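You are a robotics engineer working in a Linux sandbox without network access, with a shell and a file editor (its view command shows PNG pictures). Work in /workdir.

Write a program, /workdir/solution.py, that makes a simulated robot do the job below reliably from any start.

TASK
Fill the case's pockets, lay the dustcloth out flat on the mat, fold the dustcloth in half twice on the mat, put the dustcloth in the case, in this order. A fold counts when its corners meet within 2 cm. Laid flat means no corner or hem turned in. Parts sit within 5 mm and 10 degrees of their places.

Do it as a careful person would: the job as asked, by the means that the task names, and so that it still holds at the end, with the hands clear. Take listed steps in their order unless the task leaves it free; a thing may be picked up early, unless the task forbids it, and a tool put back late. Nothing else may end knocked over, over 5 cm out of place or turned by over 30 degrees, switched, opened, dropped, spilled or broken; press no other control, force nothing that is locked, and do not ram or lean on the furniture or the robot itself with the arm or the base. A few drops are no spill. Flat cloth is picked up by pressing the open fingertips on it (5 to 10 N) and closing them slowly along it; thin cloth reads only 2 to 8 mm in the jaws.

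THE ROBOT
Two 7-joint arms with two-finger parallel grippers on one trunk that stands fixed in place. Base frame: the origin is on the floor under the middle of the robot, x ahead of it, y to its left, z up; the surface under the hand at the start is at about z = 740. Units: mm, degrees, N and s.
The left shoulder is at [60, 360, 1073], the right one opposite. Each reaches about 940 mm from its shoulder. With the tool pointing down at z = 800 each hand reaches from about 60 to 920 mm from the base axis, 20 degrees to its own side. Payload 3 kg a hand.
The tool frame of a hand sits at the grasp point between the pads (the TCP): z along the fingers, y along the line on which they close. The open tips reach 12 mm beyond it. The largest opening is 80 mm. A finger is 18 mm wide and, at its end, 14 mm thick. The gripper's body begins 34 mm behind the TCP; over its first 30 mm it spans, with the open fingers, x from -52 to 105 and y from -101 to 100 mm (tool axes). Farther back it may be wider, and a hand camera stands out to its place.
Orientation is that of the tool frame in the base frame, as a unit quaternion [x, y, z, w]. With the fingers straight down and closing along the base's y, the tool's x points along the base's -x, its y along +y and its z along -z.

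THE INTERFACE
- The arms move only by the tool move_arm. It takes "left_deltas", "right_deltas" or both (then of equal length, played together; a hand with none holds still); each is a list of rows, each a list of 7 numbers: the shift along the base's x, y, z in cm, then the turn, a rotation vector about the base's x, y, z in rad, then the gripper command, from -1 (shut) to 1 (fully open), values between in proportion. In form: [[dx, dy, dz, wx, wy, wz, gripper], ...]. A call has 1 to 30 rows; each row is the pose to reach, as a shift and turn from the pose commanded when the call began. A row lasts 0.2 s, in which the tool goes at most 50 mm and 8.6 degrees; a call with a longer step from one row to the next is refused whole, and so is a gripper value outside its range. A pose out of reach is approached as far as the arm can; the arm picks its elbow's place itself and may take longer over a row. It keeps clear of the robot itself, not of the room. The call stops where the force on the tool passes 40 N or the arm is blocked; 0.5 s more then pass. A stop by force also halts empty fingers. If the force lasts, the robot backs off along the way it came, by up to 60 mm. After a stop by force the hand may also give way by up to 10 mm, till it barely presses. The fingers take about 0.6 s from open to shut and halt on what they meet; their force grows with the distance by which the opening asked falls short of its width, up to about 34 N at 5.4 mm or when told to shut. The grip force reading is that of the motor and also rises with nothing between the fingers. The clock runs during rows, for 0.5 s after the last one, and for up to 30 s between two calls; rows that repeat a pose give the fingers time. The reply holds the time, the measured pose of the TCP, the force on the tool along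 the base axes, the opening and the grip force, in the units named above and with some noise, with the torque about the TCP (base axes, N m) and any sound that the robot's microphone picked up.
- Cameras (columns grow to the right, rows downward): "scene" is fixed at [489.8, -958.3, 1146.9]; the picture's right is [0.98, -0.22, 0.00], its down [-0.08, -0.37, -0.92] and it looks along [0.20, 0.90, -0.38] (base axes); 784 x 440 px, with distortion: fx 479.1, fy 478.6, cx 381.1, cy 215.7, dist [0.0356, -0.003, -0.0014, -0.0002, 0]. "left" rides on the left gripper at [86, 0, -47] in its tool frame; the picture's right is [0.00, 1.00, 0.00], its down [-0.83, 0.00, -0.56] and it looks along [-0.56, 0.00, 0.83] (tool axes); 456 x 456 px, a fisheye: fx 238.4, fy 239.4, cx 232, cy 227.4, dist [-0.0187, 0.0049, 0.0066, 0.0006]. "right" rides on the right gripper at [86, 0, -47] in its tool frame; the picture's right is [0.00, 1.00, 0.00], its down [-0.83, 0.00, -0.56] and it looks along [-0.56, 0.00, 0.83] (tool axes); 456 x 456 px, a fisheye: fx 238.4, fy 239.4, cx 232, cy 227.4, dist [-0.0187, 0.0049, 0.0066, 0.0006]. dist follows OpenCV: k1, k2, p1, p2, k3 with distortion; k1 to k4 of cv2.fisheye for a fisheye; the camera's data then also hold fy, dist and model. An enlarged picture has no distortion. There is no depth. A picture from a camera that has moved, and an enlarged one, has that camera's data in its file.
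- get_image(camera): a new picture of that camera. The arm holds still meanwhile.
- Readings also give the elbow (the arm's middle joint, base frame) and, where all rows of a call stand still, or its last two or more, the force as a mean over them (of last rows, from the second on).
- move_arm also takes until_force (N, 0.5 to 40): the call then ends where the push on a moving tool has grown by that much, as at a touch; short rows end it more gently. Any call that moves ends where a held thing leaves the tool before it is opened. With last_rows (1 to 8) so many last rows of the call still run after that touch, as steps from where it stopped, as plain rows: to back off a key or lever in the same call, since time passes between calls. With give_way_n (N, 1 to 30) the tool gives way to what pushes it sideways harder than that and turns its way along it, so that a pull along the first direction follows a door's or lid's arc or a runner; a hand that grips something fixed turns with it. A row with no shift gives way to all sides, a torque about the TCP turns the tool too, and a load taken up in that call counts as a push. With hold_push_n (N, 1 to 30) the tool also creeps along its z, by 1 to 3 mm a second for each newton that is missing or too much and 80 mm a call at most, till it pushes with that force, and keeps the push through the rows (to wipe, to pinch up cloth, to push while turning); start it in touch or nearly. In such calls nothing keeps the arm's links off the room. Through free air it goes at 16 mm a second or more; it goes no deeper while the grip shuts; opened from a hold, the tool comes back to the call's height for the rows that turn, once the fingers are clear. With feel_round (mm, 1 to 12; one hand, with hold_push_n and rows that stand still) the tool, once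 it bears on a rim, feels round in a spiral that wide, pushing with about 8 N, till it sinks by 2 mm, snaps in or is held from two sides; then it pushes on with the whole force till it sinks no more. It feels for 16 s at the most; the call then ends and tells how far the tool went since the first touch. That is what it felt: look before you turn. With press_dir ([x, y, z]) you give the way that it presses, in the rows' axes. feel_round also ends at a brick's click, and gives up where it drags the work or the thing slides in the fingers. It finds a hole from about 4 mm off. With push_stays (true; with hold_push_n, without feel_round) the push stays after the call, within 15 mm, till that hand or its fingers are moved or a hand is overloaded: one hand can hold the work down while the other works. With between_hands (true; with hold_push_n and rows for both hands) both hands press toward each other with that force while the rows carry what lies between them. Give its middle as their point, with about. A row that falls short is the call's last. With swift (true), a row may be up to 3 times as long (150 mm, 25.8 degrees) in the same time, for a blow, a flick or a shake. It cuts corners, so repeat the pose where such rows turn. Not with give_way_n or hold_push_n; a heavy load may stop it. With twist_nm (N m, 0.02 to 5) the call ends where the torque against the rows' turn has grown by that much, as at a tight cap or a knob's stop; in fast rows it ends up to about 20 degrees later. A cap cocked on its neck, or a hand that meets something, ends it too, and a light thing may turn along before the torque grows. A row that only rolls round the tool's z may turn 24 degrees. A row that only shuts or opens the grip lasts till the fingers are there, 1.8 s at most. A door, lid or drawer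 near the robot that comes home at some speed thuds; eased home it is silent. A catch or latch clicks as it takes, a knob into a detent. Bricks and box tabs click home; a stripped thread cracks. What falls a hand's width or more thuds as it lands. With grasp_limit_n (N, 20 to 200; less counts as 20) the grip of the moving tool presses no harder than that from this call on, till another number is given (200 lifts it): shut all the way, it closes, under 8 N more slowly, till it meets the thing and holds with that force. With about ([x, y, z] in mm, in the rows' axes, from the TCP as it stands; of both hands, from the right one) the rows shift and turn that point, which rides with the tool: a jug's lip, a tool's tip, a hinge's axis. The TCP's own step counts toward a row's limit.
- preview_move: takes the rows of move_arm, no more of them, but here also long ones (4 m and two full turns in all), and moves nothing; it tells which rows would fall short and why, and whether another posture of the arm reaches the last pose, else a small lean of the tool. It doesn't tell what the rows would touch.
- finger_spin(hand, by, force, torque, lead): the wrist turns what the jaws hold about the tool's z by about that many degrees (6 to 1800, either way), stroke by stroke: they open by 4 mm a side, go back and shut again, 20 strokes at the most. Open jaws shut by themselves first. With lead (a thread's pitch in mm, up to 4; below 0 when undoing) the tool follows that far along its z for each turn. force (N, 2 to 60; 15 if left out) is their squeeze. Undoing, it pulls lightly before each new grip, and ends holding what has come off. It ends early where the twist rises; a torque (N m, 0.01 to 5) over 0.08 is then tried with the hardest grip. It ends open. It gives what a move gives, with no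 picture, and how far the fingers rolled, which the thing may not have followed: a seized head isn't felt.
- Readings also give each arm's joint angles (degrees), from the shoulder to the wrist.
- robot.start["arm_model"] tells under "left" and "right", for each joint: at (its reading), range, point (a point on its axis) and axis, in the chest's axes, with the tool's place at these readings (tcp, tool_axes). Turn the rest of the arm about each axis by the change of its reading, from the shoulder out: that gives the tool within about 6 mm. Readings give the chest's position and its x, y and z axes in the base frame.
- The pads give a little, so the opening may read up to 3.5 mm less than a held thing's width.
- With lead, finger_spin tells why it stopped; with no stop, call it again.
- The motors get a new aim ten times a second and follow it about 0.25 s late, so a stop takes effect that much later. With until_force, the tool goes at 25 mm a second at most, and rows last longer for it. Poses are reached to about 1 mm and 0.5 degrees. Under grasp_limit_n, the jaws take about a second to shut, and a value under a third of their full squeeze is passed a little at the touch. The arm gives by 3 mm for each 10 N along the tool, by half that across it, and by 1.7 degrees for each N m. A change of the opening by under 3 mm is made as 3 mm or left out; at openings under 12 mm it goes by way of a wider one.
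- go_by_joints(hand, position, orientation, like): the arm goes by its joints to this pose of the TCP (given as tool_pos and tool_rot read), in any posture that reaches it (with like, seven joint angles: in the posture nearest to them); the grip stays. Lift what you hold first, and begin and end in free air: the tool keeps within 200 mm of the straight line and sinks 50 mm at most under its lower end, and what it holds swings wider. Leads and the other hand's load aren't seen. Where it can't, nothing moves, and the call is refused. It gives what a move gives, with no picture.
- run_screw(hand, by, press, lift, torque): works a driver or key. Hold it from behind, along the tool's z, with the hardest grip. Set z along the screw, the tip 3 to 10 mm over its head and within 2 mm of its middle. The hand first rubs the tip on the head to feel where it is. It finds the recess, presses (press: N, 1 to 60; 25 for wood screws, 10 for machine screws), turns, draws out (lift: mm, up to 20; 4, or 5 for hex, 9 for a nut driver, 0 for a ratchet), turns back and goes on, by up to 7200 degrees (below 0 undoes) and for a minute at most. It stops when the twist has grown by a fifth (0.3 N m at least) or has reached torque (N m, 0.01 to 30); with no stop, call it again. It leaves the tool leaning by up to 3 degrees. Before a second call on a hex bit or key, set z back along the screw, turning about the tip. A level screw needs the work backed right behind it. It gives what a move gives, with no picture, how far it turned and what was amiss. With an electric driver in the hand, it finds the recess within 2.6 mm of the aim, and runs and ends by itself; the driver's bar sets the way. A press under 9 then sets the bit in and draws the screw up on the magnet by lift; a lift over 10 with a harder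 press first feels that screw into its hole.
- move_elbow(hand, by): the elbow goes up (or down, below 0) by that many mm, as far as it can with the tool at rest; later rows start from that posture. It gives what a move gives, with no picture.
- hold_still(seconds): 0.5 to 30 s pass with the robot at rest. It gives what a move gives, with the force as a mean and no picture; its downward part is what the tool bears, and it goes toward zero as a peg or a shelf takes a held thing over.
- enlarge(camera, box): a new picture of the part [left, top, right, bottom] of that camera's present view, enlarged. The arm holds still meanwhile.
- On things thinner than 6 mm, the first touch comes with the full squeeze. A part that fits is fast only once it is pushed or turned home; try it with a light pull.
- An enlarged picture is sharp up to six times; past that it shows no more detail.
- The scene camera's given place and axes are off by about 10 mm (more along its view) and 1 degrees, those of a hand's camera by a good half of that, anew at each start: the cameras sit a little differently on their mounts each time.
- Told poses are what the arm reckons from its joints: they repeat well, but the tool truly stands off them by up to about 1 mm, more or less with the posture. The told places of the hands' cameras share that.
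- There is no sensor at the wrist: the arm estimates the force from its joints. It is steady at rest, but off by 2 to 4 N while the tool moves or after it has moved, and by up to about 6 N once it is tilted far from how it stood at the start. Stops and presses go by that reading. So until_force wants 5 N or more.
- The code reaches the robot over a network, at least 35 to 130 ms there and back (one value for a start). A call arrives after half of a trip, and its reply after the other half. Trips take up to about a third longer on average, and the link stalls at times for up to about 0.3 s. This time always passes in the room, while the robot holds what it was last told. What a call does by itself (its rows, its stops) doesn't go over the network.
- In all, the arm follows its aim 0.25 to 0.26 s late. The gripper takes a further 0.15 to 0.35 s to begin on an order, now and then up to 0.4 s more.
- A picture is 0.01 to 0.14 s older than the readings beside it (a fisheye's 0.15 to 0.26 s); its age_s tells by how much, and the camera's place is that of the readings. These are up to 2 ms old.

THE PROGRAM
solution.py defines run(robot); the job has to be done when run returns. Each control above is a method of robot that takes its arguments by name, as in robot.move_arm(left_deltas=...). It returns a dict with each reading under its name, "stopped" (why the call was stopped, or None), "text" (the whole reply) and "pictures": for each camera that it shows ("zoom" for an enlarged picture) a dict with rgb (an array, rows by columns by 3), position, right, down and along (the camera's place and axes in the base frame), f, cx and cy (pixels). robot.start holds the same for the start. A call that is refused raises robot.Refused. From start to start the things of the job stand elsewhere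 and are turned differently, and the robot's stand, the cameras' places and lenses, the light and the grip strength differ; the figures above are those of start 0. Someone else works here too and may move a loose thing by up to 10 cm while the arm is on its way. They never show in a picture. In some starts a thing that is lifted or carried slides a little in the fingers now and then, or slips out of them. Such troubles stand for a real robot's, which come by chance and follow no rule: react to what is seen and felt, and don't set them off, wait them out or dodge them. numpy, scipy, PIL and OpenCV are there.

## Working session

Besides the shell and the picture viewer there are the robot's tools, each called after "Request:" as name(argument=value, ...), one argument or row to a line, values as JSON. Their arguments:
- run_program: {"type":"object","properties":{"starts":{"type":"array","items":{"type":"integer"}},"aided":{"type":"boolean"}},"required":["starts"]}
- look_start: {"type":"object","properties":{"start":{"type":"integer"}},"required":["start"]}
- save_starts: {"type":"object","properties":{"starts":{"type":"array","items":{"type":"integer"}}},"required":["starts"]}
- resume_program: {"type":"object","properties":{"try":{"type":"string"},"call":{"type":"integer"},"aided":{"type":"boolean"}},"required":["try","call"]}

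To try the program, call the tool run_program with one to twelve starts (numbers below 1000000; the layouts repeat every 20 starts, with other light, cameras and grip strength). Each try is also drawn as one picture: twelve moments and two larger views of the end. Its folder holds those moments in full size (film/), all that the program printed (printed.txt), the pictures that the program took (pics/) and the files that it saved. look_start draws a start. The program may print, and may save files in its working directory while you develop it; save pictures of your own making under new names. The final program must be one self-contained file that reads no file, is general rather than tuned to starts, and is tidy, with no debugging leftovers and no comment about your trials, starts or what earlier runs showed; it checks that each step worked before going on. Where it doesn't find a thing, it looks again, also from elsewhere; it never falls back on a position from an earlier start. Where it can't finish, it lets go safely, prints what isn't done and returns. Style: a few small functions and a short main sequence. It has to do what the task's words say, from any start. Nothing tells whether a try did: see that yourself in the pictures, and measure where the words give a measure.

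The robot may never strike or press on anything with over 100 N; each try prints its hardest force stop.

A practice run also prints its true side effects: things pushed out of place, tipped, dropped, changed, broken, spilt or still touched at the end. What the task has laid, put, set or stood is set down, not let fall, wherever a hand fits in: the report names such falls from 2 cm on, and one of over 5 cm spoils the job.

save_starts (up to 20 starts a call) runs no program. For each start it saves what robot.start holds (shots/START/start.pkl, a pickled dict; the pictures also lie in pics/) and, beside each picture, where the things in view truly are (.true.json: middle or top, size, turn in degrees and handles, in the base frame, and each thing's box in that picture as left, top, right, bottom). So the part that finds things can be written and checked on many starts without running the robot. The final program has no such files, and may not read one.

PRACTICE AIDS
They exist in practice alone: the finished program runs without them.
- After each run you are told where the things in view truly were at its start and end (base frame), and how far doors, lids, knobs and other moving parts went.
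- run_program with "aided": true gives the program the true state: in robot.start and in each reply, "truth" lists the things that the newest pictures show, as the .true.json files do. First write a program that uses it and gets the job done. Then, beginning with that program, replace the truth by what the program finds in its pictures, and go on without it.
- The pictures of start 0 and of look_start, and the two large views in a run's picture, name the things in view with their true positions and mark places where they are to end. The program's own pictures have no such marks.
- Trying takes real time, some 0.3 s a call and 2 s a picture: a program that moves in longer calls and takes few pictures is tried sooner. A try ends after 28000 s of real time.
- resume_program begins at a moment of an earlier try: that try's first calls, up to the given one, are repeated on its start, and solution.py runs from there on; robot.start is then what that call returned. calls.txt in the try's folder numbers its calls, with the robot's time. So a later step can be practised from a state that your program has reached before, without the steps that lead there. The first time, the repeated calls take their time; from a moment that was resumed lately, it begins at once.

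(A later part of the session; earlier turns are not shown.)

```bash
cd /workdir && cat dev/src/60_flat.py
```

```text
# ---------------------------------------------------------------- laying the cloth flat

def trail(bench, hand):
    """Lifts the cloth clear with one hand and draws it out along the table, so that a corner trails last."""
    rig, side = bench.rig, hand.side
    start, end = bench.lane - 150 * side, bench.lane + (350 if side > 0 else -200)
    hanging = tipped(outward(hand), 30, -45 * side)
    hover(rig, {rig.other(hand): aside(rig.other(hand))})
    rig.move({hand: [hand.toward(hand.pose.at + 120 * UP), hand.waypoint(vec(660, start + 200 * side, 1210), hanging),
                     hand.waypoint(vec(670, start, 1195), hanging)]}, speed=30)
    rig.rest(0.5)
    rig.move({hand: [hand.waypoint(vec(670, end, 785), outward(hand))]}, speed=25)


def abreast(bench, spacing, x, z):
    """Both hands side by side across the lane, leaning forward as far as that reach needs."""
    return {hand: hand.waypoint(vec(x, bench.lane + hand.side * spacing / 2, z),
                                tipped(outward(hand) + [0, 8, 0], np.clip((x - 740) / 4.5, 0, 28), 0)) for hand in bench.rig.hands}


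def stretch(bench, x, z):
    """Lifts the cloth with both hands and draws them apart till it is taut. Gives their spacing."""
    rig = bench.rig
    spacing = norm(rig.left.pose.at - rig.right.pose.at) - 10
    rig.move(together({hand: hand.toward(hand.pose.at + 50 * UP) for hand in rig.hands},
                      abreast(bench, spacing, 690, 940), abreast(bench, spacing, x, z)), speed=24)
    rig.move(together(abreast(bench, 470, x, z)), speed=2.5, until_force=6)
    rig.rest(0.5)
    say("stretch", spacing + 10, norm(rig.left.pose.at - rig.right.pose.at), rig.left.reading("width"), rig.right.reading("width"))
    if not all(map(has_cloth, rig.hands)):
        raise Slip("the cloth slipped as it was stretched")
    return norm(rig.left.pose.at - rig.right.pose.at) - 4


def pinch_any(bench, tips, hands):
    """Pinches the first of the tips that one of the hands can get at. Gives that hand."""
    for tip in tips:
        for hand in hands:
            place = tip_pinch(bench, hand, tip)
            if place:
                if len(hands) > 1:
                    hover(bench.rig, {bench.rig.other(hand): aside(bench.rig.other(hand))})
                grasp(bench.rig, {hand: place})
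                return hand
    raise Mishap("no tip of the cloth is in reach")


def open_by_diagonal(bench, cloth):
    """Gets hold of two opposite corners and lays the cloth down doubled, so that all four corners show."""
    rig, tips = bench.rig, sorted(cloth.tips, key=lambda tip: -tip.likeness)
    for enough in 395, 375, 350:
        hand = pinch_any(bench, tips, rig.hands)
        trail(bench, hand)
        cloth = see_cloth(bench, vec(700, bench.lane - 20 * hand.side, 0))
        tips = sorted(cloth.tips, key=lambda tip: -norm(tip.at - hand.pose.at) - 20 * tip.likeness)
        say("tail", *[vec(tip.at[:2], tip.way, norm((tip.at - hand.pose.at)[:2]), tip.likeness) for tip in tips[:2]])
        if tips and norm((tips[0].at - hand.pose.at)[:2]) > enough:
            pinch_any(bench, tips[:1], [rig.other(hand)])
            spacing = stretch(bench, 850, 1010)
            rig.move(together(abreast(bench, spacing, 860, 960), abreast(bench, spacing, 600, 765)), speed=18)
            release(rig, rig.hands)
            return
        release(rig, [hand])


def corner_pinch(bench, hand, cloth, tip, along, inward):
    """A pinch across the hem at a corner that lies open, or else None."""
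    for inset in 11, 18:
        start, way = tip.at + inset * along, bearing(-along)
        if cloth.covers(start - 4 * along + np.arange(12, 66, 6)[:, None] * inward).all():
            place = plan_pinch(bench, hand, start + 31 * inward, way, inward)
            return place if place and abs(place.attitude[0] - way) < 25 else None
    return None


def plan_hem(bench, cloth):
    """The best pinches at the ends of a long hem that lies on top, and whether both ends lie open; or None."""
    plans = []
    for ends in combinations(sorted(cloth.tips, key=lambda tip: -tip.at[1]), 2):
        span = ends[0].at - ends[1].at
        if 298 < norm(span) < 370 and span[1] > 0.55 * norm(span):
            share, course = cloth.hem_between(*ends)
            across = np.cross(UP, unit(span))
            across *= np.sign(cloth.covers(course + 30 * across).mean() - cloth.covers(course - 30 * across).mean() + 1e-3)
            pinches, open_ends = {}, 0
            for hand, tip, stripe in zip(bench.rig.hands, ends, (course, course[::-1])):
                along = unit(stripe[25] - stripe[3])
                inward = np.cross(UP, along) * np.sign(np.cross(UP, along) @ across)
                place = corner_pinch(bench, hand, cloth, tip, along, inward)
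                pinches[hand], open_ends = place or tip_pinch(bench, hand, tip), open_ends + bool(place)
            say("hem", ends[0].at[:2], ends[1].at[:2], round(float(share), 2), norm(span), open_ends, all(pinches.values()))
            if share > 0.7 and all(pinches.values()):
                merit = 3 * share + 0.2 * open_ends + norm(span) / 150 - course[:, 0].mean() / 600
                plans.append((merit, pinches, open_ends == 2 and norm(span) > 325))
    return max(plans, key=lambda plan: plan[0])[1:] if plans else None


def plan_stroke(bench, hand, spots, rise):
    """The path on which the shut fingertips go through the spots, that much over the mat or the table; or None."""
    heights, on_mat = bench.heights(10), (vec(MAT_SIZE) / 2 - np.abs(bench.mat.inverse()(spots)[:, :2])).min(1)
    spots = np.c_[spots[:, :2], np.interp(on_mat, [0, 12], [TABLE_Z, bench.mat.at[2]]) + rise]
    for facing, lean in product((0, 20, -15, 40, 70), (22, 10, 28, 35)):
        path = [standing(hand, spot, (facing * hand.side, lean, 0), 0) for spot in spots]
        if all(hand.reaches(w[:3], w[3:6], 14, bend=-4) and bench.overlap(heights, hull_at(w)) < 5 for w in path[::-1]):
            return path
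    return None


def stroke(rig, paths):
    if not all(paths.values()):
        raise Mishap("the cloth's corners are out of reach")
    say("stroke", *[vec(path[0][:2], path[-1][:2], path[0][3:5]).round() for path in paths.values()])
    hover(rig, {hand: raised(path[0], 14) for hand, path in paths.items()})
    rig.move({hand: path[:1] * 2 for hand, path in paths.items()}, speed=2)
    say("press", rig.left.reading("contact_force"), rig.right.reading("contact_force"))
    rig.move({hand: path + path[-1:] for hand, path in paths.items()}, speed=8)
    rig.move({hand: [raised(path[-1], 30)] for hand, path in paths.items()}, speed=10)


def slide(bench, corners, goals, end):
    """Presses on the left and right corner of the near (-1) or far (1) hem and draws these as far toward their goals as
    reach allows."""
    def track(hand, corner, goal):
        offsets = [(18 if end < 0 else -8, -inset * hand.side, 0) for inset in (20 if end < 0 else 11, 24, 36, 48, 62)]
        return next(filter(None, (plan_stroke(bench, hand, np.linspace(corner, goal, 12) + offset, -1.5) for offset in offsets)), None)

    for share in 1, 0.9, 0.75, 0.5:
        paths = {hand: track(hand, at, at + share * (goal - at)) for hand, at, goal in zip(bench.rig.hands, corners, goals)}
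        if all(paths.values()):
            break
    stroke(bench.rig, paths)


def dog_ears(cloth, pose):
    """The corners of the spread cloth that are turned in: for each its direction, and the middle and length of its crease."""
    corners = [(way, *cloth.corner(way)) for way in pose.yaw + vec(45, 135, -135, -45)]
    say("corners", vec([corner[2] for corner in corners]))
    return [corner for corner in corners if corner[2] > 12]


def brush_out(bench, way, middle, length):
    """Skims outward over a turned-in corner and presses it down."""
    hand = bench.rig.left if way > 0 else bench.rig.right
    spots = middle + np.linspace(-length / 2 - 28, length / 4, 12)[:, None] * heading(way)
    stroke(bench.rig, {hand: plan_stroke(bench, hand, spots, vec([2.3] * 11, -1))})


def hem_corners(pose, end):
    """The left and the right corner of the flat cloth's near (-1) or far (1) hem."""
    return pose([[end * SHORT_SIDE / 2, side * LONG_SIDE / 2, 0] for side in (1, -1)])


def slide_flat(bench, pose, goal):
    """Draws the flat cloth to a new pose by the hem that leads."""
    end = 1 if goal.at[0] > pose.at[0] else -1
    slide(bench, hem_corners(pose, end), hem_corners(goal, end), end)


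def flat_place(bench):
    return Pose(vec(bench.mat.at[0] - 18, bench.lane, bench.mat.at[2]), turn(0))


def lay_by_hem(bench, pinches, neat):
    """Hangs the cloth from a long hem and lays it down. Held neatly, it is let go with that hem hanging over the table's
    edge, where the pinched creases fall open, and is then drawn back onto the mat. Otherwise the free hem is laid nearest."""
    rig, edge = bench.rig, bench.edge_x
    grasp(rig, pinches)
    spacing = stretch(bench, 820 if neat else edge + 40, 1065)
    if neat and spacing > 305:
        rig.move(together(*[abreast(bench, spacing, x, z) for x, z in ((820, 1020), (edge + 5, 790), (edge - 45, 755))]), speed=20)
        release(rig, rig.hands, (-20, 0, 30), 50)
        cloth = see_cloth(bench, flat_place(bench).at)
        slide(bench, [cloth.farthest(45), cloth.farthest(-45)], hem_corners(flat_place(bench), 1), 1)
    else:
        rig.move(together(*[abreast(bench, spacing, x, z) for x, z in ((edge + 10, 1018), (edge + 305, 780))]), speed=20)
        release(rig, rig.hands)


def lay_flat(bench):
    """Works on the cloth till it lies flat and square on the mat. Gives its pose."""
    brushed = False
    for _ in range(16):
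        cloth = see_cloth(bench, bench.cloth.middle if bench.cloth else bench.mat.at + [-30, 300, 0])
        pose, gap = cloth.fit((SHORT_SIDE, LONG_SIDE))
        spread, ears = gap < 20 and abs(pose.yaw) < 25, dog_ears(cloth, pose)
        over_mat = (np.abs(bench.mat.inverse()(cloth.outline)[:, :2]) - vec(MAT_SIZE) / 2).max()
        say("flat?", gap, pose.at, pose.yaw, over_mat)
        brushed = spread and bool(ears) and not brushed
        try:
            if brushed:
                for ear in ears:
                    brush_out(bench, *ear)
            elif spread and gap < 10 and not ears:
                if over_mat < 2:
                    return pose
                slide_flat(bench, pose, flat_place(bench))
            elif hem := plan_hem(bench, cloth):
                lay_by_hem(bench, *hem)
            else:
                open_by_diagonal(bench, cloth)
        except Mishap as mishap:
            say("mishap", mishap)
            put_down(bench)
    raise Trouble("the dustcloth could not be laid flat")
```

```bash
cd /workdir && cat dev/src/70_fold.py dev/src/80_main.py
```

```text
# ---------------------------------------------------------------- folding the cloth and putting it away

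STRIP_SIZE, PACKET_SIZE = (291.0, 176.0), (147.0, 176.0)
BITE_OFFSET = 10


def far_hand(bench):
    """The hand on whose side the mat lies. The first crease ends up on that side."""
    return bench.rig.right if bench.mat.at[1] < 0 else bench.rig.left


def draw_to_edge(bench, pose):
    """Slides the flat cloth to the table's edge, where both its long hems are in reach. Gives its pose."""
    goal = Pose(vec(bench.edge_x - 7 + SHORT_SIDE / 2, bench.mat.at[1] + 10 * far_hand(bench).side, 0), turn(0))
    for _ in range(4):
        slide_flat(bench, pose, Pose(goal.at + 0.1 * (goal.at - pose.at), goal.rot))
        pose, gap = see_cloth(bench, goal.at + [40, 0, 0]).fit((SHORT_SIDE, LONG_SIDE))
        say("at edge?", gap, pose.at, pose.yaw, goal.at)
        if gap > 14:
            break
        if abs(pose.at[0] - goal.at[0]) < 8 and abs(pose.at[1] - goal.at[1]) < 25 and abs(pose.yaw) < 5:
            return pose
    raise Mishap("the cloth would not slide flat")


def fold_once(bench, pose):
    """Lifts the cloth by the middles of its long hems, so that it hangs doubled, and lays it down sideways as a strip
    whose near end juts out over the table's edge."""
    def held(x, y, z, near_tilt, far_tilt, far_lean=9):
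        return {hand: with_tips_at(hand, vec(bench.edge_x + x + reach, middle + way * y, z), tipped((0, lean, 0), tilt, -90 * way))
                for hand, reach, lean, tilt in ((near, 0, 20, near_tilt), (far, span, far_lean, far_tilt))}

    rig, far = bench.rig, far_hand(bench)
    near, way, middle = rig.other(far), far.side, np.clip(0, bench.mat.at[1] - 100, bench.mat.at[1] + 100)
    pinches = {near: Pinch(pose([12 - SHORT_SIDE / 2, -2 * way, 0]), (pose.yaw, 20, 0)),
               far: Pinch(pose([SHORT_SIDE / 2 - 10, -2 * way, 0]), (pose.yaw, 11, 0))}
    hover(rig, {hand: place.waypoint(hand) + vec(0, 100 * hand.side, 60, 0, 0, 0, 0) for hand, place in pinches.items()})
    rig.move({hand: [raised(place.waypoint(hand), 40)] for hand, place in pinches.items()})
    pinch(rig, pinches)
    span = norm(far.pose(12 * UP) - near.pose(12 * UP))
    rig.move(together(held(-20, 30, 935, 0, 0)), speed=14)
    far.go(far.pose.at + [20, 0, 0], speed=2, until_force=5)
    rig.rest(0.5)
    span = norm(far.pose(12 * UP) - near.pose(12 * UP)) - 2
    say("span", span, near.reading("width"), far.reading("width"))
    rig.move(together(held(-3, -115, 930, 10, 25, 14)), speed=14, spin=3)
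    rig.rest(1.0)
    rig.move(together(held(-3, -100, 905, 14, 25, 14), held(-3, 40, 778, 16, 20), held(-3, 90, 752, 16, 18)), speed=10, spin=3)
    release(rig, rig.hands, (0, 23 * way, 15), 20)
    rig.move({hand: [hand.toward(hand.pose.at + [0, 110 * hand.side, 20])] for hand in rig.hands})


def sides_at(cloth, x):
    """The y of the outline's left and right side near that x."""
    ys = cloth.outline[np.abs(cloth.outline[:, 0] - x) < 6, 1]
    if len(ys) == 0:
        raise Mishap("the cloth is not where it was laid")
    return ys.max(), ys.min()


def hook(rig, spots):
    """Gets a finger of either hand under the strip's jutting end, at the given spots, and grips it."""
    def hooking(x, z, out=0, opening=60):
        attitudes = {hand: tipped((85 * hand.side, 0, 0), 50, -5 * hand.side) for hand in rig.hands}
        return {hand: hand.waypoint(vec(spots[hand][0] + x, spots[hand][1] + out * hand.side, z)
                                    - tool_turn(attitude).apply([0, -hand.side * opening / 2, 12]), attitude, opening)
                for hand, attitude in attitudes.items()}

    level = TABLE_Z + 3
    hover(rig, {hand: hand.waypoint(vec(500, spots[hand][1] + 150 * hand.side, 900), outward(hand), 60) for hand in rig.hands})
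    rig.move(together(hooking(-34, level + 47, 100), hooking(-44, level - 31, 30)), speed=30)
    rig.move(together(hooking(-24, level - 35), hooking(-1, level - 35), hooking(-1, level - 21)), speed=10)
    rig.move(together(hooking(0, level)), speed=5)
    rig.move(together(*[hooking(0, level, 0, opening) for opening in (50, 40, 30, 20, 10, 0, 0, 0)]))
    say("hooked", rig.left.reading("width"), rig.right.reading("width"))
    if not all(map(has_cloth, rig.hands)):
        raise Mishap("the strip's end was missed")


def fold_again(bench):
    """Takes the strip's near end by both corners and lays it on the far end."""
    def held(share, z, tilt):
        return {hand: with_tips_at(hand, vec(start[hand] + share * (end[hand] - start[hand]), z),
                                   tipped(tipped(outward(hand), tilt, 0), 3.8, -90 * hand.side)) for hand in rig.hands}

    rig, strip = bench.rig, see_cloth(bench, vec(700, 0, 0))
    far_x = np.percentile(strip.outline[strip.outline[:, 0] > strip.farthest(0)[0] - 15, 0], 60)
    near_sides, far_sides = sides_at(strip, bench.edge_x + 15), sides_at(strip, far_x - 25)
    say("strip", far_x, vec(near_sides), vec(far_sides))
    placed = 0 < bench.edge_x + STRIP_SIZE[0] - far_x < 45 and all(150 < np.ptp(ys) < 186 for ys in (near_sides, far_sides))
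    if not placed or strip.stagger(-45 * far_hand(bench).side) > 15:
        raise Mishap("the first fold is not neat")
    hook(rig, {hand: vec(bench.edge_x - 6, y - 15 * hand.side) for hand, y in zip(rig.hands, near_sides)})
    start = {hand: hand.pose(12 * UP)[:2] for hand in rig.hands}
    hems = rig.hands.index(rig.other(far_hand(bench)))
    across = far_sides[hems] - near_sides[hems] - 2 * far_hand(bench).side
    end = {hand: vec(2 * far_x - STRIP_SIZE[0] - x - 18, y + across) for hand, (x, y) in start.items()}
    rig.move(together(held(0.03, 775, 48)), speed=12, spin=4)
    rig.move(together(held(0.2, 825, 35), held(0.45, 850, 15)), speed=12, spin=4)
    rig.move(together(held(0.7, 825, 0), held(0.9, 782, -5), held(1, 762, -5)), speed=12, spin=4)
    rig.move({hand: [hand.toward(opening=20)] * 3 + [hand.toward(hand.pose.at + shift, opening=20)
                                                     for shift in ([2, 0, 35], [-20, 30 * hand.side, 90])] for hand in rig.hands}, speed=8)


def see_packet(bench, near, way):
    """The pose of the twice folded cloth, whose open end points about that way, once it is seen that its corners meet."""
    cloth = see_cloth(bench, near)
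    pose, gap = cloth.fit(PACKET_SIZE)
    excess = np.ptp(pose.inverse()(cloth.outline), axis=0)[:2] - PACKET_SIZE
    stagger = cloth.stagger(way + wrap(pose.yaw - way, 180) - 45 * far_hand(bench).side)
    say("packet", gap, pose.at, pose.yaw, excess, stagger)
    if gap > 12 or excess.max() > 15 or stagger > 19:
        raise Mishap("the corners of the folded cloth do not meet")
    return pose


def bite_crease(bench, pose):
    """Grips all four layers of the packet across its last crease: one finger pins them while the other turns the crease up."""
    rig, hand = bench.rig, bench.rig.right
    spot = pose([-1 - PACKET_SIZE[0] / 2, -BITE_OFFSET * far_hand(bench).side, 0])
    goal = standing(hand, vec(spot[:2], bench.mat.at[2] + 0.6), (pose.yaw - 90, 0, 0), 42)
    hover(rig, {hand: raised(goal, 14)})
    rig.move({hand: [goal]}, speed=1.5)
    shut_slowly(rig, [hand], 22, heading(pose.yaw))
    if not has_cloth(hand):
        raise Slip("the folded cloth would not be gripped")


def tow_into_bay(bench, yaw):
    """Tows the packet like a trailer, round a bend and in over the case's side wall. Lifted clear, it would sag into pleats."""
    def towing(point, way, tilt):
        way += bench.case.yaw
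        return hand.waypoint(bench.case(point), tipped((way - 90, 0, 0), tilt, way))

    rig, hand, length = bench.rig, bench.rig.right, 100
    bay = BAY_MIDDLE + [0.7 * BITE_OFFSET * far_hand(bench).side, 0, 0]
    start, end = bench.case.inverse()(hand.pose.at + length * heading(yaw)), bay + [0, 140 + length, 0]
    bend, turning = vec(end[0], start[1], 0), []
    for share in np.linspace(0.1, 1, 10):
        before, after = start + share * (bend - start), bend + share * (end - bend)
        way = bearing(before - after)
        ahead = before + share * (after - before) - length * heading(way)
        turning.append(towing(vec(ahead[:2], np.interp(ahead[1] - bay[1], [140, 240, 330], [95, 68, 55])), way, 25))
    rig.move({hand: turning}, speed=10, spin=4)
    rig.move({hand: [towing(bay + [0, y, z], 90, tilt) for y, z, tilt in ((90, 88, 25), (30, 70, 20), (-30, 50, 12), (-75, 34, 0))]},
             speed=10, spin=3)
    release(rig, [hand], (0, -15, 10), 24)


def put_in_case(bench):
    locate_case(bench)
    pose = see_packet(bench, vec(730, 0, 0), 0)
    bite_crease(bench, pose)
    tow_into_bay(bench, pose.yaw)
    see_packet(bench, bench.case(BAY_MIDDLE), bench.case.yaw + 90)
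    beyond = np.abs(bench.case.inverse()(bench.cloth.outline) - BAY_MIDDLE)[:, :2] - vec(BAY_SIZE) / 2
    say("in bay", beyond.max(0))
    if beyond.max() > 10:
        raise Mishap("the cloth does not lie wholly in the case")


def stow_cloth(bench):
    """Lays the cloth flat, folds it twice and puts it away, beginning anew if a step goes wrong."""
    for _ in range(5):
        pose = lay_flat(bench)
        checkpoint(bench, "cpflat")
        try:
            fold_once(bench, draw_to_edge(bench, pose))
            checkpoint(bench, "cpstrip")
            fold_again(bench)
            checkpoint(bench, "cppacket")
            put_in_case(bench)
            return
        except Mishap as mishap:
            say("mishap", mishap)
            put_down(bench)
    raise Trouble("the dustcloth is not folded and in the case")
# ---------------------------------------------------------------- the job

def withdraw(bench):
    """Lets go of whatever is still held, low down, and takes the hands clear."""
    rig = bench.rig
    if bench.cloth:
        put_down(bench)
    with suppress(Mishap):
        hover(rig, {hand: vec(aside(hand)[:6], FULL_OPENING) for hand in rig.hands})


def run(robot):
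    bench = Bench(Rig(robot))
    undone = "the pockets are not filled and the dustcloth is not stowed"
    try:
        first_look(bench)
        calibrate(bench)
        measure_table(bench)
        checkpoint(bench, "cpa")
        fill_pockets(bench)
        checkpoint(bench, "cpb")
        undone = "the dustcloth is not folded and in the case"
        stow_cloth(bench)
    except (Trouble, Mishap) as trouble:
        print(f"Not done: {undone} ({trouble}).")
    withdraw(bench)
```

```bash
cd /workdir && cat dev/src/20_things.py dev/src/30_bench.py
```

```text
# ---------------------------------------------------------------- the things and how they look

TABLE_Z = 740.0
MAT_SIZE, MAT_THICKNESS = (360, 420), 2.0
CASE_SIZE, POCKET_DEPTH = (350, 250, 46), 14.0
BAY_MIDDLE, BAY_SIZE = vec(-74, 0, 4), (192, 240)


def tinted(middle, spread, least_saturation):
    """A test for a hue; a strictness above 1 asks for more saturation."""
    return lambda hue, saturation, value, strictness=1: (
        (np.abs(wrap(hue - middle)) < spread) & (saturation > least_saturation * strictness))


def white(hue, saturation, value, strictness=1):
    return (saturation < 0.22) & (value > 0.5 + 0.8 * strictness)


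table_green = tinted(130, 45, 0.11)
case_blue = tinted(212, 25, 0.2)
pocket_yellow = tinted(44, 24, 0.3)
STRICTNESS = 1, 1.35, 1.8


@dataclass(eq=False)
class Part:
    """A part as it stands in its pocket, from the middle of its foot: shape has the colour, rest has not."""
    name: str
    colour: object
    shape: np.ndarray
    grip_height: float
    pocket_at: tuple
    pocket: np.ndarray
    rest: np.ndarray = None

    @property
    def body(self):
        return self.shape if self.rest is None else np.vstack([self.shape, self.rest])

    @property
    def is_round(self):
        return len(self.pocket) > 8


BOTTLE = Part("thread lock bottle", tinted(0, 13, 0.3), rings((13, 0), (13, 48)), 46,
              (143, 12), rings((14.5, 0)), rings((6, 58), (2, 80)))
POT = Part("grease pot", white, rings((23, 32), (23, 41), (22, 42)), 33, (137, 85), rings((24.5, 0)), rings((21.5, 0)))
DRIVER = Part("short screwdriver", tinted(133, 25, 0.27),
              turn(30).apply(rings((11, 35), (16.5, 43), (16.5, 82), (11, 90), sides=6)), 76,
              (140.5, -70), rings((4, 0)), rings((1, 0), (2.7, 5)))
WAX = Part("wax stick", tinted(21, 11, 0.35), rings((10.5, 0), (10.5, 61), (9.5, 62)), 50, (62, 6), rings((12, 0)))
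BOX = Part("bit box", tinted(49, 16, 0.28), np.vstack([block(34, 67, 26), block(31, 70, 26), block(31, 67, 28)]), 25,
           (62, -71.5), block(37, 73, 0))
TAPE = Part("tape roll", tinted(220, 18, 0.24), rings((27, 0), (27, 25)), 23, (62, 78.5), rings((28.5, 0)))
PARTS = BOTTLE, POT, BOX, WAX, TAPE, DRIVER
COMPASS = heading(np.arange(0, 360, 10))


def blobs(mask, least=20):
    outlines, _ = cv2.findContours(cv2.morphologyEx(mask.astype(np.uint8), cv2.MORPH_OPEN, disc(1)),
                                   cv2.RETR_EXTERNAL, cv2.CHAIN_APPROX_NONE)
    return [outline[:, 0] for outline in outlines if cv2.contourArea(outline) > least]


def reach_gaps(view, points, outline, level):
    """By how much the points' silhouette reaches beyond an outline on that level, in each compass direction."""
    return (view.cast(points, level) @ COMPASS.T).max(0) - (outline @ COMPASS.T).max(0)


def fit_silhouette(view, shape, guess, outline_px):
    """Slides and turns a shape about the vertical till its silhouette fits an outline. Gives its pose and the misfit."""
    middle = guess(shape.mean(0))
    outline = view.on_level(outline_px, middle[2])
    start = (outline.min(0) + outline.max(0)) / 2

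    def moved(x):
        return Pose(start + vec(x[:2], 0), turn(x[2])) * Pose(guess.at - middle, guess.rot)

    def gaps(x):
        return reach_gaps(view, moved(x)(shape), outline, middle[2]) + x[3]

    fit = np.zeros(4)
    for scale in (3, 0.6):
        fit = least_squares(lambda x: vec(gaps(x), x[2] / 60, 3 * x[3]), fit, loss="cauchy", f_scale=scale,
                            x_scale=[1, 1, 3, 1], max_nfev=25).x
    return moved(fit), np.abs(gaps(fit)).mean() + abs(fit[3]) / 3


def stances(part, z, long_way, seated):
    """The poses in which a part may rest on a level, given the bearing of its silhouette's long side."""
    rots = [turn(long_way + 90)] if seated or part is not DRIVER else []
    if not seated:
        rots += [turn(long_way + way, 90) for way in {POT: (0, 90, 180, 270), BOX: (), TAPE: ()}.get(part, (0,))]
    return [Pose((z - rot.apply(part.body)[:, 2].min()) * UP, rot) for rot in rots]


def is_upright(pose):
    return pose.rot.apply(UP)[2] > 0.7


def tip_first(view, part, pose):
    """The pose of a lying part, turned end for end if its bright tip shows at the other end."""
    middle, tip = part.shape.mean(0), part.rest.mean(0)
    other = pose * Pose(2 * middle, turn(0, 0, 180))
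    line = np.linspace(0.75 * tip + 0.25 * middle, tip, 12)[None]
    return max(pose, other, key=lambda p: view.sample(p(line)).min(-1).mean())


def is_lettered(view, outline):
    inside = view.rgb[..., 0][grown(filled_hull(view.rgb.shape, outline), -len(outline) / 50)]
    return len(inside) > 0 and np.percentile(inside, 4) < 0.65 * np.median(inside)


def find_part(view, part, floor, near=None, seated=False):
    """The pose of the part that best fits a blob of its colour, or None. floor gives the level under a point."""
    colours, fits = view.colours(), []
    for strictness in STRICTNESS:
        for outline in blobs(part.colour(*colours, strictness)):
            z = floor(view.on_level(outline, TABLE_Z + CASE_SIZE[2] + 10).mean(0))
            middle, sides, angle = cv2.minAreaRect(np.float32(view.on_level(outline, z + 20)[:, :2]))
            may_be_pocket = part is BOX and z > TABLE_Z + 10 and not is_lettered(view, outline)
            if 15 < min(sides) and max(sides) < 130 and (near is None or norm(near[:2] - middle) < 40) and not may_be_pocket:
                for stance in stances(part, z, angle + 90 * (sides[1] > sides[0]), seated):
                    shape = part.body if part is POT and not is_upright(stance) else part.shape
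                    pose, misfit = fit_silhouette(view, shape, stance, outline)
                    fits.append((misfit + 0.5 * (not is_upright(pose) and part is not DRIVER), pose))
    misfit, pose = min(fits, key=lambda fit: fit[0], default=(np.inf, None))
    say("find", part.name, len(fits), misfit, pose and pose.at, pose and pose.yaw, pose and is_upright(pose))
    if misfit > 2.2:
        return None
    return tip_first(view, part, pose) if part in (BOTTLE, DRIVER) and not is_upright(pose) else pose


def find_pocket(view, part, expected):
    """The pose of the part's empty pocket, if the view shows it near the expected one."""
    hue, saturation, value = view.colours()
    yellow_rim = Pose(expected.at - (part is POT) * POCKET_DEPTH * UP, expected.rot)
    fits = [fit_silhouette(view, part.pocket, yellow_rim, outline) for strictness in STRICTNESS
            for outline in blobs(pocket_yellow(hue, saturation, value, strictness) | (part is DRIVER) & (value < 0.5))
            if norm(view.on_level(outline, expected.at[2]).mean(0) - expected.at) < 20]
    pose, misfit = min(fits, key=lambda fit: fit[1], default=(None, np.inf))
    say("pocket", part.name, len(fits), misfit, pose and pose.at, pose and pose.yaw, "expected", expected.at)
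    if misfit > 1.2:
        return None
    return Pose(vec(pose.at[:2], expected.at[2]), expected.rot if part.is_round else pose.rot)


def match_pattern(plan, evidence, pattern, yaws):
    """The pose on a plan that best lays a pattern over the evidence, both being lists of signed images, and its score."""
    best = -np.inf, None
    for yaw in yaws:
        patch = Plan(vec(0, 0, 0), 300, 300, plan.cell)
        score = sum(cv2.filter2D(np.float32(image), -1, np.float32(kernel / np.abs(kernel).sum()), borderType=cv2.BORDER_CONSTANT)
                    for image, kernel in zip(evidence, pattern(patch, turn(yaw))))
        _, top, _, px = cv2.minMaxLoc(score)
        best = max(best, (top / len(evidence), Pose(plan.world(px), turn(yaw))), key=lambda item: item[0])
    return best[::-1]


def signed(view, plan, colour):
    """+1 where the plan has the colour, -1 where it has not, 0 where it isn't seen."""
    return (2.0 * colour(*view.colours(plan)) - 1) * view.clear(plan.points)


def with_rim(mask, width):
    return grown(mask, -1) * 1.0 - (grown(mask, width) & ~grown(mask, 1))


def find_mat(view):
    def pattern(patch, rot):
        inside = patch.footprint(rot.apply(block(*MAT_SIZE, 0)))
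        return [-with_rim(inside, 6) * ~grown(inside, -10)]

    plan = Plan(vec(760, 0, TABLE_Z + MAT_THICKNESS), 420, 700, 3)
    pose, score = match_pattern(plan, [signed(view, plan, table_green)], pattern, np.arange(-20, 21, 2))
    return pose if score > 0.45 else None


def find_case(view):
    """The case's pose, with the origin in the middle of its underside."""
    def pattern(patch, rot):
        pockets = np.any([patch.footprint(rot.apply(part.pocket + vec(part.pocket_at, 0))) for part in PARTS], 0)
        outside = patch.footprint(rot.apply(block(*CASE_SIZE)))
        bay = patch.footprint(rot.apply(block(*BAY_SIZE, 0) + BAY_MIDDLE))
        return with_rim(pockets, 4), with_rim(bay, 8) * ~grown(bay, -10), -with_rim(outside, 5) * ~grown(outside, -6)

    plan = Plan(vec(760, -100, TABLE_Z + CASE_SIZE[2]), 420, 700, 2.5)
    evidence = [signed(view, plan, colour) for colour in (pocket_yellow, case_blue, table_green)]
    pose, score = match_pattern(plan, evidence, pattern, np.arange(-40, 41, 4))
    pose, score = match_pattern(plan, evidence, pattern, pose.yaw + np.arange(-3, 4))
    return Pose(pose.at - CASE_SIZE[2] * UP, pose.rot) if score > 0.35 else None


def find_table_end(view, start, way):
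    """How far the green table top goes on from a point in a compass direction, or None."""
    steps = np.arange(0, 400, 0.5)
    band = start + steps[:, None, None] * heading(way) + np.arange(-150, 150, 4)[:, None] * heading(way + 90)
    rgb = view.sample(band) / view.grey
    green = np.median(rgb[..., 1] - rgb[..., 0], 1)
    level = np.maximum.accumulate(green)
    beyond = steps[(green < level / 2) & (level > 0.08)]
    return beyond[0] if len(beyond) else None
# ---------------------------------------------------------------- the bench

def hand_points(opening):
    """Points on the outside of a hand, in its tool frame."""
    fingers = [lattice([-9, 0, 9], [side * (opening / 2 + out)], [z])
               for side in (1, -1) for out, z in ((0, 12), (7, 12), (14, 12), (14, -8), (21, -20), (28, -30))]
    across = np.linspace(-100, 100, 26)
    return np.vstack([*fingers, lattice([-22, -11, 0, 11, 22], across, [-34]), lattice([-32, 32], across, [-60, -80, -100]),
                      lattice([-52, -40], [-16, 0, 16], [-35, -55, -78]), lattice([70, 88, 105], [-15, 0, 15], [-34, -50]),
                      rings((45, -110), (45, -150), (50, -200)), rings((45, -110), sides=12) - [45, 45, 0]])


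def hull_at(waypoint):
    return Pose(waypoint[:3], tool_turn(waypoint[3:6]))(hand_points(waypoint[6]))


class Bench:
    """Where things were last seen."""

    plan = Plan(vec(780, 0, TABLE_Z), 390, 780, 3)

    def __init__(self, rig):
        self.rig, self.mat, self.case, self.parts = rig, None, None, {}
        self.edge_x, self.wall_y, self.cloth, self.shifts = None, None, None, []

    @property
    def lane(self):
        """The y along which the cloth is spread: on the mat, but a little away from the case."""
        return self.mat.at[1] + 20

    @property
    def foam_z(self):
        return self.case.at[2] + CASE_SIZE[2]

    def place_case(self, case):
        """Notes the case's new pose; the parts that stand in it have gone along."""
        for part, pose in self.parts.items():
            if self.floor(pose.at) > self.mat.at[2]:
                self.parts[part] = case * self.case.inverse() * pose
        self.case = case

    def pocket(self, part):
        return self.case * Pose(vec(part.pocket_at, CASE_SIZE[2]), turn(0))

    def floor(self, point):
        """The level of the mat, the bay's floor or the foam under a point."""
        x, y, _ = self.case.inverse()(point)
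        if abs(x) > CASE_SIZE[0] / 2 or abs(y) > CASE_SIZE[1] / 2:
            return self.mat.at[2]
        return self.foam_z if x > BAY_MIDDLE[0] + BAY_SIZE[0] / 2 else self.case(BAY_MIDDLE)[2]

    def heights(self, margin, without=None):
        """The lowest level at which a hand keeps a margin from everything, over the whole plan."""
        heights = np.full(self.plan.shape, self.mat.at[2] + 1)
        leaflet = self.mat.at[2] + 1.3 * (self.plan.points[..., 0] - self.mat.at[0] - MAT_SIZE[0] / 2 - 15)
        case, bay = (self.plan.footprint(self.case(box)) for box in (block(*CASE_SIZE), block(*BAY_SIZE, 0) + BAY_MIDDLE))
        tops = [(case, self.case(BAY_MIDDLE)[2] + 1), (case & ~bay, self.foam_z + 1.5), (self.plan.points[..., 1] > self.wall_y, 1500)]
        for part, pose in self.parts.items():
            if part is not without:
                tops.append((self.plan.footprint(pose(part.body)), pose(part.body)[:, 2].max() + margin * 0.7))
        for footprint, top in tops:
            heights = np.maximum(heights, top * grown(footprint, margin / self.plan.cell))
        return np.maximum(heights, leaflet)

    def overlap(self, heights, points):
        """By how much the points would have to rise to be clear of the heights."""
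        return (self.plan.read(heights, points) - points[:, 2]).max()

    def travel(self, hand, goal, load=NO_LOAD, without=None):
        """Takes a hand and its load to a waypoint, or as far down to it as is clear, and no higher than need be."""
        hand.mend_posture()
        heights, points = self.heights(15, without), np.vstack([hand_points(max(hand.reading("width"), goal[6])), load])
        way = np.linspace(hand.here, goal, 25)
        floors = np.array([w[2] + 10 + self.overlap(heights, Pose(w[:3], tool_turn(w[3:6]))(points)) for w in way])
        arch = np.minimum(np.maximum.accumulate(floors), np.maximum.accumulate(floors[::-1])[::-1])
        way[:, 2] = np.maximum(np.linspace(*np.maximum(way[:, 2], floors)[[0, -1]], 25), maximum_filter1d(arch, 9))
        way[1:, 6] = goal[6]
        self.rig.move({hand: [*way[::4], vec(goal[:2], max(goal[2], floors[-1]), goal[3:])]})


def parking(hand):
    return hand.waypoint(vec(450, 330 * hand.side, 1080), (180, 0, 0), FULL_OPENING)


def first_look(bench):
    """Finds the mat and the case, and from the mat's grey the colour cast of each camera."""
    rig = bench.rig
    rig.move({hand: [hand.toward(vec(hand.pose.at[:2], max(hand.pose.at[2], 1000)), opening=FULL_OPENING)] for hand in rig.hands})
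    for x, shift, z in ((600, 0, 1100), (620, -120, 1150), (620, 120, 1150), (540, 0, 1200)):
        rig.move({hand: [hand.waypoint(vec(x, 230 * hand.side + shift, z), (180, 0, 0))] for hand in rig.hands})
        views = {hand: hand.look() for hand in rig.hands}
        bench.mat = find_mat(views[rig.right]) or find_mat(views[rig.left])
        if bench.mat:
            spots = bench.mat(lattice(range(-150, 150, 5), range(-180, 180, 5), [0]))
            for hand, view in views.items():
                hand.grey = view.grey = np.median(view.sample(spots[None])[0][view.clear(spots)], 0).astype(np.float32)
            bench.case = find_case(views[rig.right])
            if bench.case:
                return
    raise Trouble("the mat and the case were not found")


def calibrate(bench):
    """Measures how the hand cameras sit, from views of the bench at several places and attitudes."""
    rig, middle = bench.rig, bench.mat.at + 20 * UP
    views = {hand: [] for hand in rig.hands}
    for distance in (250, 290):
        for x, y, facing, lean in ((20, -110, 180, 0), (20, 110, 180, 0), (-90, 0, 180, 10), (0, 0, 90, -12),
                                   (-90, 0, 80, 30), (30, 110, 10, 5), (30, -110, 10, 5), (70, 0, 10, 38)):
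            rig.move({hand: [hand.gazing(middle + [x, y + 290 * hand.side, 0], distance, (facing * hand.side, lean, 0))]
                      for hand in rig.hands})
            for hand in rig.hands:
                views[hand].append(hand.look())
        mounts = [fit_mount(views[hand], Plan(middle + [80, 290 * hand.side, 0], 340, 400, 1.0)) for hand in rig.hands]
        say("mounts", *[m if m is None else vec(m[:3], np.degrees(m[3:]) * 10) for m in mounts])
        if all(mount is not None for mount in mounts):
            rig.left.mount, rig.right.mount = mounts
            return views
    raise Trouble("the hand cameras could not be calibrated")


def survey(bench, hand, target, distance=350):
    bench.travel(hand, hand.gazing(target, distance, (10 * hand.side, 12, 0)))
    return hand.look()


def measure_table(bench):
    """Finds the table's front edge and its end at the wall, and the mat's place more exactly."""
    rig = bench.rig
    for shift in (0, -40, 40):
        rig.move({hand: [hand.gazing(vec(670, bench.mat.at[1] + y + shift, TABLE_Z), 380, (0, 20, 0))]
                  for hand, y in ((rig.left, 340), (rig.right, -10))})
        right_view, left_view = rig.right.look(), rig.left.look()
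        bench.mat = find_mat(right_view) or bench.mat
        front, side = (vec(bench.mat(spot)[:2], TABLE_Z) for spot in ([-170, 0, 0], [-40, 200, 0]))
        to_edge, to_wall = find_table_end(right_view, front, 180), find_table_end(left_view, side + [0, 250, 0], 90)
        say("table", bench.mat.at, to_edge and front[0] - to_edge, to_wall and side[1] + 250 + to_wall)
        if to_edge and to_wall:
            bench.edge_x, bench.wall_y = front[0] - to_edge, side[1] + 250 + to_wall
            return
    raise Trouble("the table's edges were not found")
```

```bash
cd /workdir && cat dev/src/40_parts.py
```

```text
# ---------------------------------------------------------------- planning the parts' moves

@dataclass
class Transfer:
    """How a hand takes a part and where it lets go: held is the part's pose in the tool frame."""
    part: Part
    hand: Hand
    held: Pose
    target: Pose = None
    fills: bool = False

    @cached_property
    def width(self):
        return np.ptp(self.held(self.part.body)[:, 1])

    @property
    def holds(self):
        return self.hand.opening == 0 and self.width - 8 < self.hand.reading("width") < self.width + 3

    def opening(self, play):
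        return min(self.width + play, FULL_OPENING)

    def waypoint(self, pose, rise=0.0):
        tool = pose * self.held.inverse()
        return self.hand.waypoint(tool.at + rise * UP, attitude_of(tool.rot))


def grips(part, pose):
    """The tool poses from which the part can be gripped where it stands or lies."""
    at = pose(part.grip_height * UP)
    if is_upright(pose):
        facings = pose.yaw + np.arange(0, 360, 15 if part.is_round else 90)
        return [Pose(at, tool_turn((facing, lean, 0))) for lean in (20, 30, 10, 0, 40) for facing in facings]
    at[2] = max(at[2] + 3, pose(part.body)[:, 2].min() + 20)
    return [Pose(at + abs(roll) / 4 * UP, tool_turn((bearing(pose.rot.apply(-UP)) + way, lean, roll)))
            for lean in (50, 35, 20, 0, -20) for way in (0, 180) for roll in ((0, 15, -15, 28, -28) if lean < 50 else (0,))]


def seat_depth(part):
    return 35 if part is DRIVER else POCKET_DEPTH


def seat(bench, part, yaw=0):
    return bench.pocket(part) * Pose(-seat_depth(part) * UP, turn(yaw))


def plan_transfer(bench, hand, part, pose, targets, may_drop=0.0):
    """The handiest way to take the part to one of the target poses without touching anything else, or None."""
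    def strain(tool):
        facing, lean, roll = attitude_of(tool.rot)
        return abs(wrap(facing - bearing(tool.at - hand.shoulder) - 15 * hand.side)) / 3 + abs(lean - 20) + 5 * abs(roll)

    def possible(tool, opening, slack):
        return (hand.reaches(tool.at, attitude_of(tool.rot), stretch)
                and bench.overlap(heights, tool(hand_points(opening))) <= slack)

    for margin, slack, stretch in (15, 0, 0), (15, may_drop, 0), (6, may_drop, 10):
        heights = bench.heights(margin, without=part)
        for grip in sorted(grips(part, pose), key=strain):
            transfer = Transfer(part, hand, grip.inverse() * pose)
            if possible(grip, transfer.opening(22), 0):
                for transfer.target in sorted(targets, key=lambda target: strain(target * transfer.held.inverse())):
                    if possible(transfer.target * transfer.held.inverse(), transfer.opening(12), slack):
                        return transfer
    return None


def plan_filling(bench, part, pose=None):
    step = 5 if part is DRIVER else 15 if part.is_round else 180
    transfer = plan_transfer(bench, bench.rig.right, part, pose or bench.parts[part],
                             [seat(bench, part, yaw) for yaw in range(0, 360, step)], 8)
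    if transfer:
        transfer.fills = True
    return transfer


def resting(part, rot, spot):
    body = rot.apply(part.body)
    return Pose(spot - vec(body.mean(0)[:2], body[:, 2].min()), rot)


def plan_shift(bench, part):
    """A move of the part to an open spot on the mat: if possible so that it can go to its pocket from there, or else
    so that it lies better to hand."""
    def crowding(spot):
        nearest = min([norm(other.at - spot) for other in bench.parts.values() if other is not pose], default=140)
        return norm(spot - bench.mat([-50, -60, 0])) + 4 * max(140 - nearest, 0)

    pose, heights = bench.parts[part], bench.heights(24, without=part)
    turned = [] if is_upright(pose) else [turn(way - bearing(pose.rot.apply(-UP))) * pose.rot for way in (-45, -20, -70, -110)]
    upright = [turn(yaw) for yaw in range(0, 360, 15) if part.is_round or abs(wrap(yaw, 180)) < 35]
    for rots in [turned] if part is DRIVER else [upright, turned]:
        for spot in sorted(bench.mat(lattice(range(-120, 61, 30), range(-160, 150, 30), [0])), key=crowding)[:12]:
            targets = [resting(part, rot, spot) for rot in rots]
            targets = [target for target in targets if bench.overlap(heights, target(part.body)) < 2]
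            for hand in bench.rig.hands[::-1] if targets else ():
                transfer = plan_transfer(bench, hand, part, pose, targets)
                if transfer:
                    return transfer
    return None


def plan_move(bench, loose):
    """The next move: into a pocket, or else to a better place. The wax stick waits, as it would be in the box's way."""
    found = [part for part in loose if part in bench.parts]
    due = [part for part in found if part is not WAX or BOX not in found]
    handy = [part for part in due if bench.floor(bench.parts[part].at) < bench.foam_z]
    for part in handy:
        if transfer := plan_filling(bench, part):
            return transfer
    for part in sorted(found, key=lambda part: bench.shifts.count(part)):
        if transfer := plan_shift(bench, part):
            return transfer
    return None


# ---------------------------------------------------------------- filling the pockets

def over(hand, point, attitude):
    """The waypoint that has the camera straight above a point."""
    attitude = attitude[0], max(attitude[1], 10), 0
    return hand.waypoint(point + 150 * UP - tool_turn(attitude).apply(LENS), attitude)


def surroundings(points, margin=14):
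    return np.vstack([points + margin * way for way in COMPASS[::9]])


def locate_parts(bench, parts):
    """Looks for the parts on the mat, and from further places, the case among them, as long as any is missing."""
    missing, hand = list(parts), bench.rig.right
    spots = [bench.mat([-40, 0, 0]), bench.mat([-110, 130, 0]), bench.case([30, 40, 40]),
             *bench.mat([[-110, -130, 0], [60, 130, 0], [60, -130, 0]]), bench.case([0, -140, 0])]
    for spot in spots:
        view = survey(bench, hand, spot)
        for part in list(missing):
            pose = find_part(view, part, bench.floor)
            if pose and view.clear(pose(part.body)).all():
                bench.parts[part] = pose
                missing.remove(part)
        if not missing:
            break
    for part in missing:
        bench.parts.pop(part, None)


def locate_case(bench, attitude=(-10, 12, 0), load=NO_LOAD, without=None):
    hand = bench.rig.right
    bench.travel(hand, hand.gazing(bench.case.at + [60, 0, 0], 380, attitude), load, without)
    bench.place_case(find_case(hand.look()) or bench.case)


def locate_pocket(bench, part, attitude, load=NO_LOAD):
    """Looks straight down into the part's pocket and puts the case's known place right by it."""
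    hand, without = bench.rig.right, part if len(load) else None
    for _ in range(3):
        expected = bench.pocket(part)
        bench.travel(hand, over(hand, expected.at, attitude), load, without)
        pocket = find_pocket(hand.look(surroundings(expected(part.pocket), 20)), part, expected)
        if pocket:
            bench.place_case(pocket * Pose(-vec(part.pocket_at, CASE_SIZE[2]), turn(0)))
            if norm(pocket.at - expected.at) < 8:
                return
        else:
            locate_case(bench, attitude, load, without)
    raise Mishap(f"the pocket for the {part.name} was not found")


def is_seated(bench, part):
    hand, place = bench.rig.right, seat(bench, part)
    bench.travel(hand, over(hand, bench.pocket(part).at + 20 * UP, (-10, 25)))
    pose = find_part(hand.look(surroundings(place(part.body))), part, lambda _: place.at[2], place.at, seated=True)
    say("seated?", part.name, pose and pose.at - place.at, truth(part.name) and (truth(part.name)["centre"], truth(part.name)["tilt"]))
    if pose and norm(pose.at - place.at) < 4.5:
        bench.parts[part] = pose
        return True
    return False


def look_closely(bench, transfer):
    """Finds the part from straight above. Gives the transfer as planned anew for that pose."""
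    part, hand = transfer.part, transfer.hand
    pose = bench.parts[part]
    middle = pose(part.shape.mean(0))
    bench.travel(hand, over(hand, middle, transfer.waypoint(pose)[3:6]))
    seen = find_part(hand.look(surroundings(pose(part.body))), part, bench.floor, middle)
    if seen and norm((seen(part.shape.mean(0)) - middle)[:2]) < 14:
        bench.parts[part] = seen
        anew = plan_filling(bench, part) if transfer.fills else None
        anew = anew or plan_shift(bench, part)
        if anew and anew.hand is hand:
            return anew
    raise Mishap(f"the {part.name} is not where it seemed")


def take(bench, transfer):
    hand, part, pose = transfer.hand, transfer.part, bench.parts[transfer.part]
    grip = transfer.waypoint(pose)
    say("take", part.name, pose.at, truth(part.name) and truth(part.name)["centre"], grip)
    bench.travel(hand, vec(grip[:6], transfer.opening(22)))
    if not (hand.go(grip[:3], grip[3:6], until_force=12) and hand.go(grip[:3], grip[3:6])):
        raise Mishap(f"the fingers met something at the {part.name}")
    bench.rig.play({hand: [hand.toward(opening=0)] * 3})
    transfer.held = hand.pose.inverse() * pose
    transfer.held.at[1] -= transfer.held(part.shape.mean(0))[1]
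    say("gripped", hand.reading("width"), transfer.width, hand.pose.at - grip[:3], hand.reading("contact_force"))
    if not transfer.holds:
        raise Slip(f"the {part.name} is not in the hand")


def let_go(hand, opening):
    hand.rig.move({hand: [hand.toward(opening=opening)] * 3 + [hand.toward(hand.pose.at + 45 * UP, opening=opening)]}, speed=20)


def set_down(bench, transfer, target):
    hand, part, goal = transfer.hand, transfer.part, transfer.waypoint(target, -1)
    bench.travel(hand, goal, transfer.held(part.body), without=part)
    hand.go(goal[:3], goal[3:6], until_force=6)
    let_go(hand, transfer.opening(12))
    bench.parts[part] = target


def insert(bench, transfer):
    """Lowers the held part into its pocket, feeling for it if it meets the rim, and lets go."""
    def depth():
        return bench.foam_z - (hand.pose * transfer.held).at[2]

    hand, part, rig = transfer.hand, transfer.part, bench.rig
    yaw, load = transfer.target.yaw - bench.case.yaw, transfer.held(part.body)
    if part is not DRIVER:
        locate_pocket(bench, part, transfer.waypoint(transfer.target)[3:6], load)
    place = seat(bench, part, yaw)
    above, goal = transfer.waypoint(place, seat_depth(part) + 5), transfer.waypoint(place)
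    hull = (place * transfer.held.inverse())(hand_points(transfer.opening(12)))
    goal[2] += max(bench.overlap(bench.heights(6, part), hull), 0)
    bench.travel(hand, raised(above, 18), load, without=part)
    if not hand.go(above[:3], above[3:6], until_force=10):
        raise Mishap(f"the {part.name} met something over its pocket")
    if not transfer.holds:
        raise Slip(f"the {part.name} is not in the hand")
    hand.go(above[:3], above[3:6])
    hand.go(goal[:3], goal[3:6], until_force=8)
    say("insert", part.name, "depth", depth(), "aimed", seat_depth(part) - (goal[2] - transfer.waypoint(place)[2]), hand.pose.at - goal[:3], hand.reading("contact_force"), goal)
    if depth() < 3.5:
        rig.play({hand: [hand.toward()] * 2}, hold_push_n=8, feel_round=5, press_dir=[0, 0, -1])
        hand.go(vec(hand.pose.at[:2], goal[2]), until_force=8)
        say("felt", hand.pose.at - goal[:3], depth())
    if depth() < 3.5:
        raise Mishap(f"the {part.name} would not go in")
    let_go(hand, transfer.opening(12))
    bench.parts[part] = place


def free_hand(bench, transfer):
    """After a mishap: stands a part that is still held back where it was, and lifts the open hand."""
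    hand = transfer.hand
    with suppress(Mishap):
        if transfer.holds:
            set_down(bench, transfer, bench.parts[transfer.part])
            return
    with suppress(Mishap):
        let_go(hand, max(hand.opening, transfer.opening(22)))


def move_part(bench, transfer):
    """Carries a transfer out; whether the part has come to rest in its pocket remains to be seen."""
    rig, part = bench.rig, transfer.part
    say("plan", part.name, transfer.fills, transfer.hand.name, transfer.waypoint(bench.parts[part]), transfer.waypoint(transfer.target))
    try:
        if transfer.fills and part is DRIVER:
            locate_pocket(bench, part, (-10, 25))
        if transfer.hand is rig.left:
            bench.travel(rig.right, parking(rig.right))
        transfer = look_closely(bench, transfer)
        take(bench, transfer)
        if transfer.fills:
            insert(bench, transfer)
        else:
            bench.shifts.append(part)
            set_down(bench, transfer, transfer.target)
    except Mishap as mishap:
        say("mishap", mishap)
        free_hand(bench, transfer)
    if transfer.hand is rig.left:
        bench.travel(rig.left, parking(rig.left))


def fill_pockets(bench):
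    def by_pocket(part):
        return part in bench.parts and norm((bench.parts[part].at - bench.pocket(part).at)[:2]) < 12

    bench.travel(bench.rig.left, parking(bench.rig.left))
    loose = list(PARTS)
    for _ in range(26):
        with suppress(Mishap):
            loose = [part for part in loose if not (by_pocket(part) and is_seated(bench, part))]
            if not loose:
                return
            locate_parts(bench, loose)
            loose = [part for part in loose if not (by_pocket(part) and is_seated(bench, part))]
            transfer = plan_move(bench, loose)
            if transfer:
                move_part(bench, transfer)
    raise Trouble("not in its pocket: " + ", ".join(part.name for part in loose))
```

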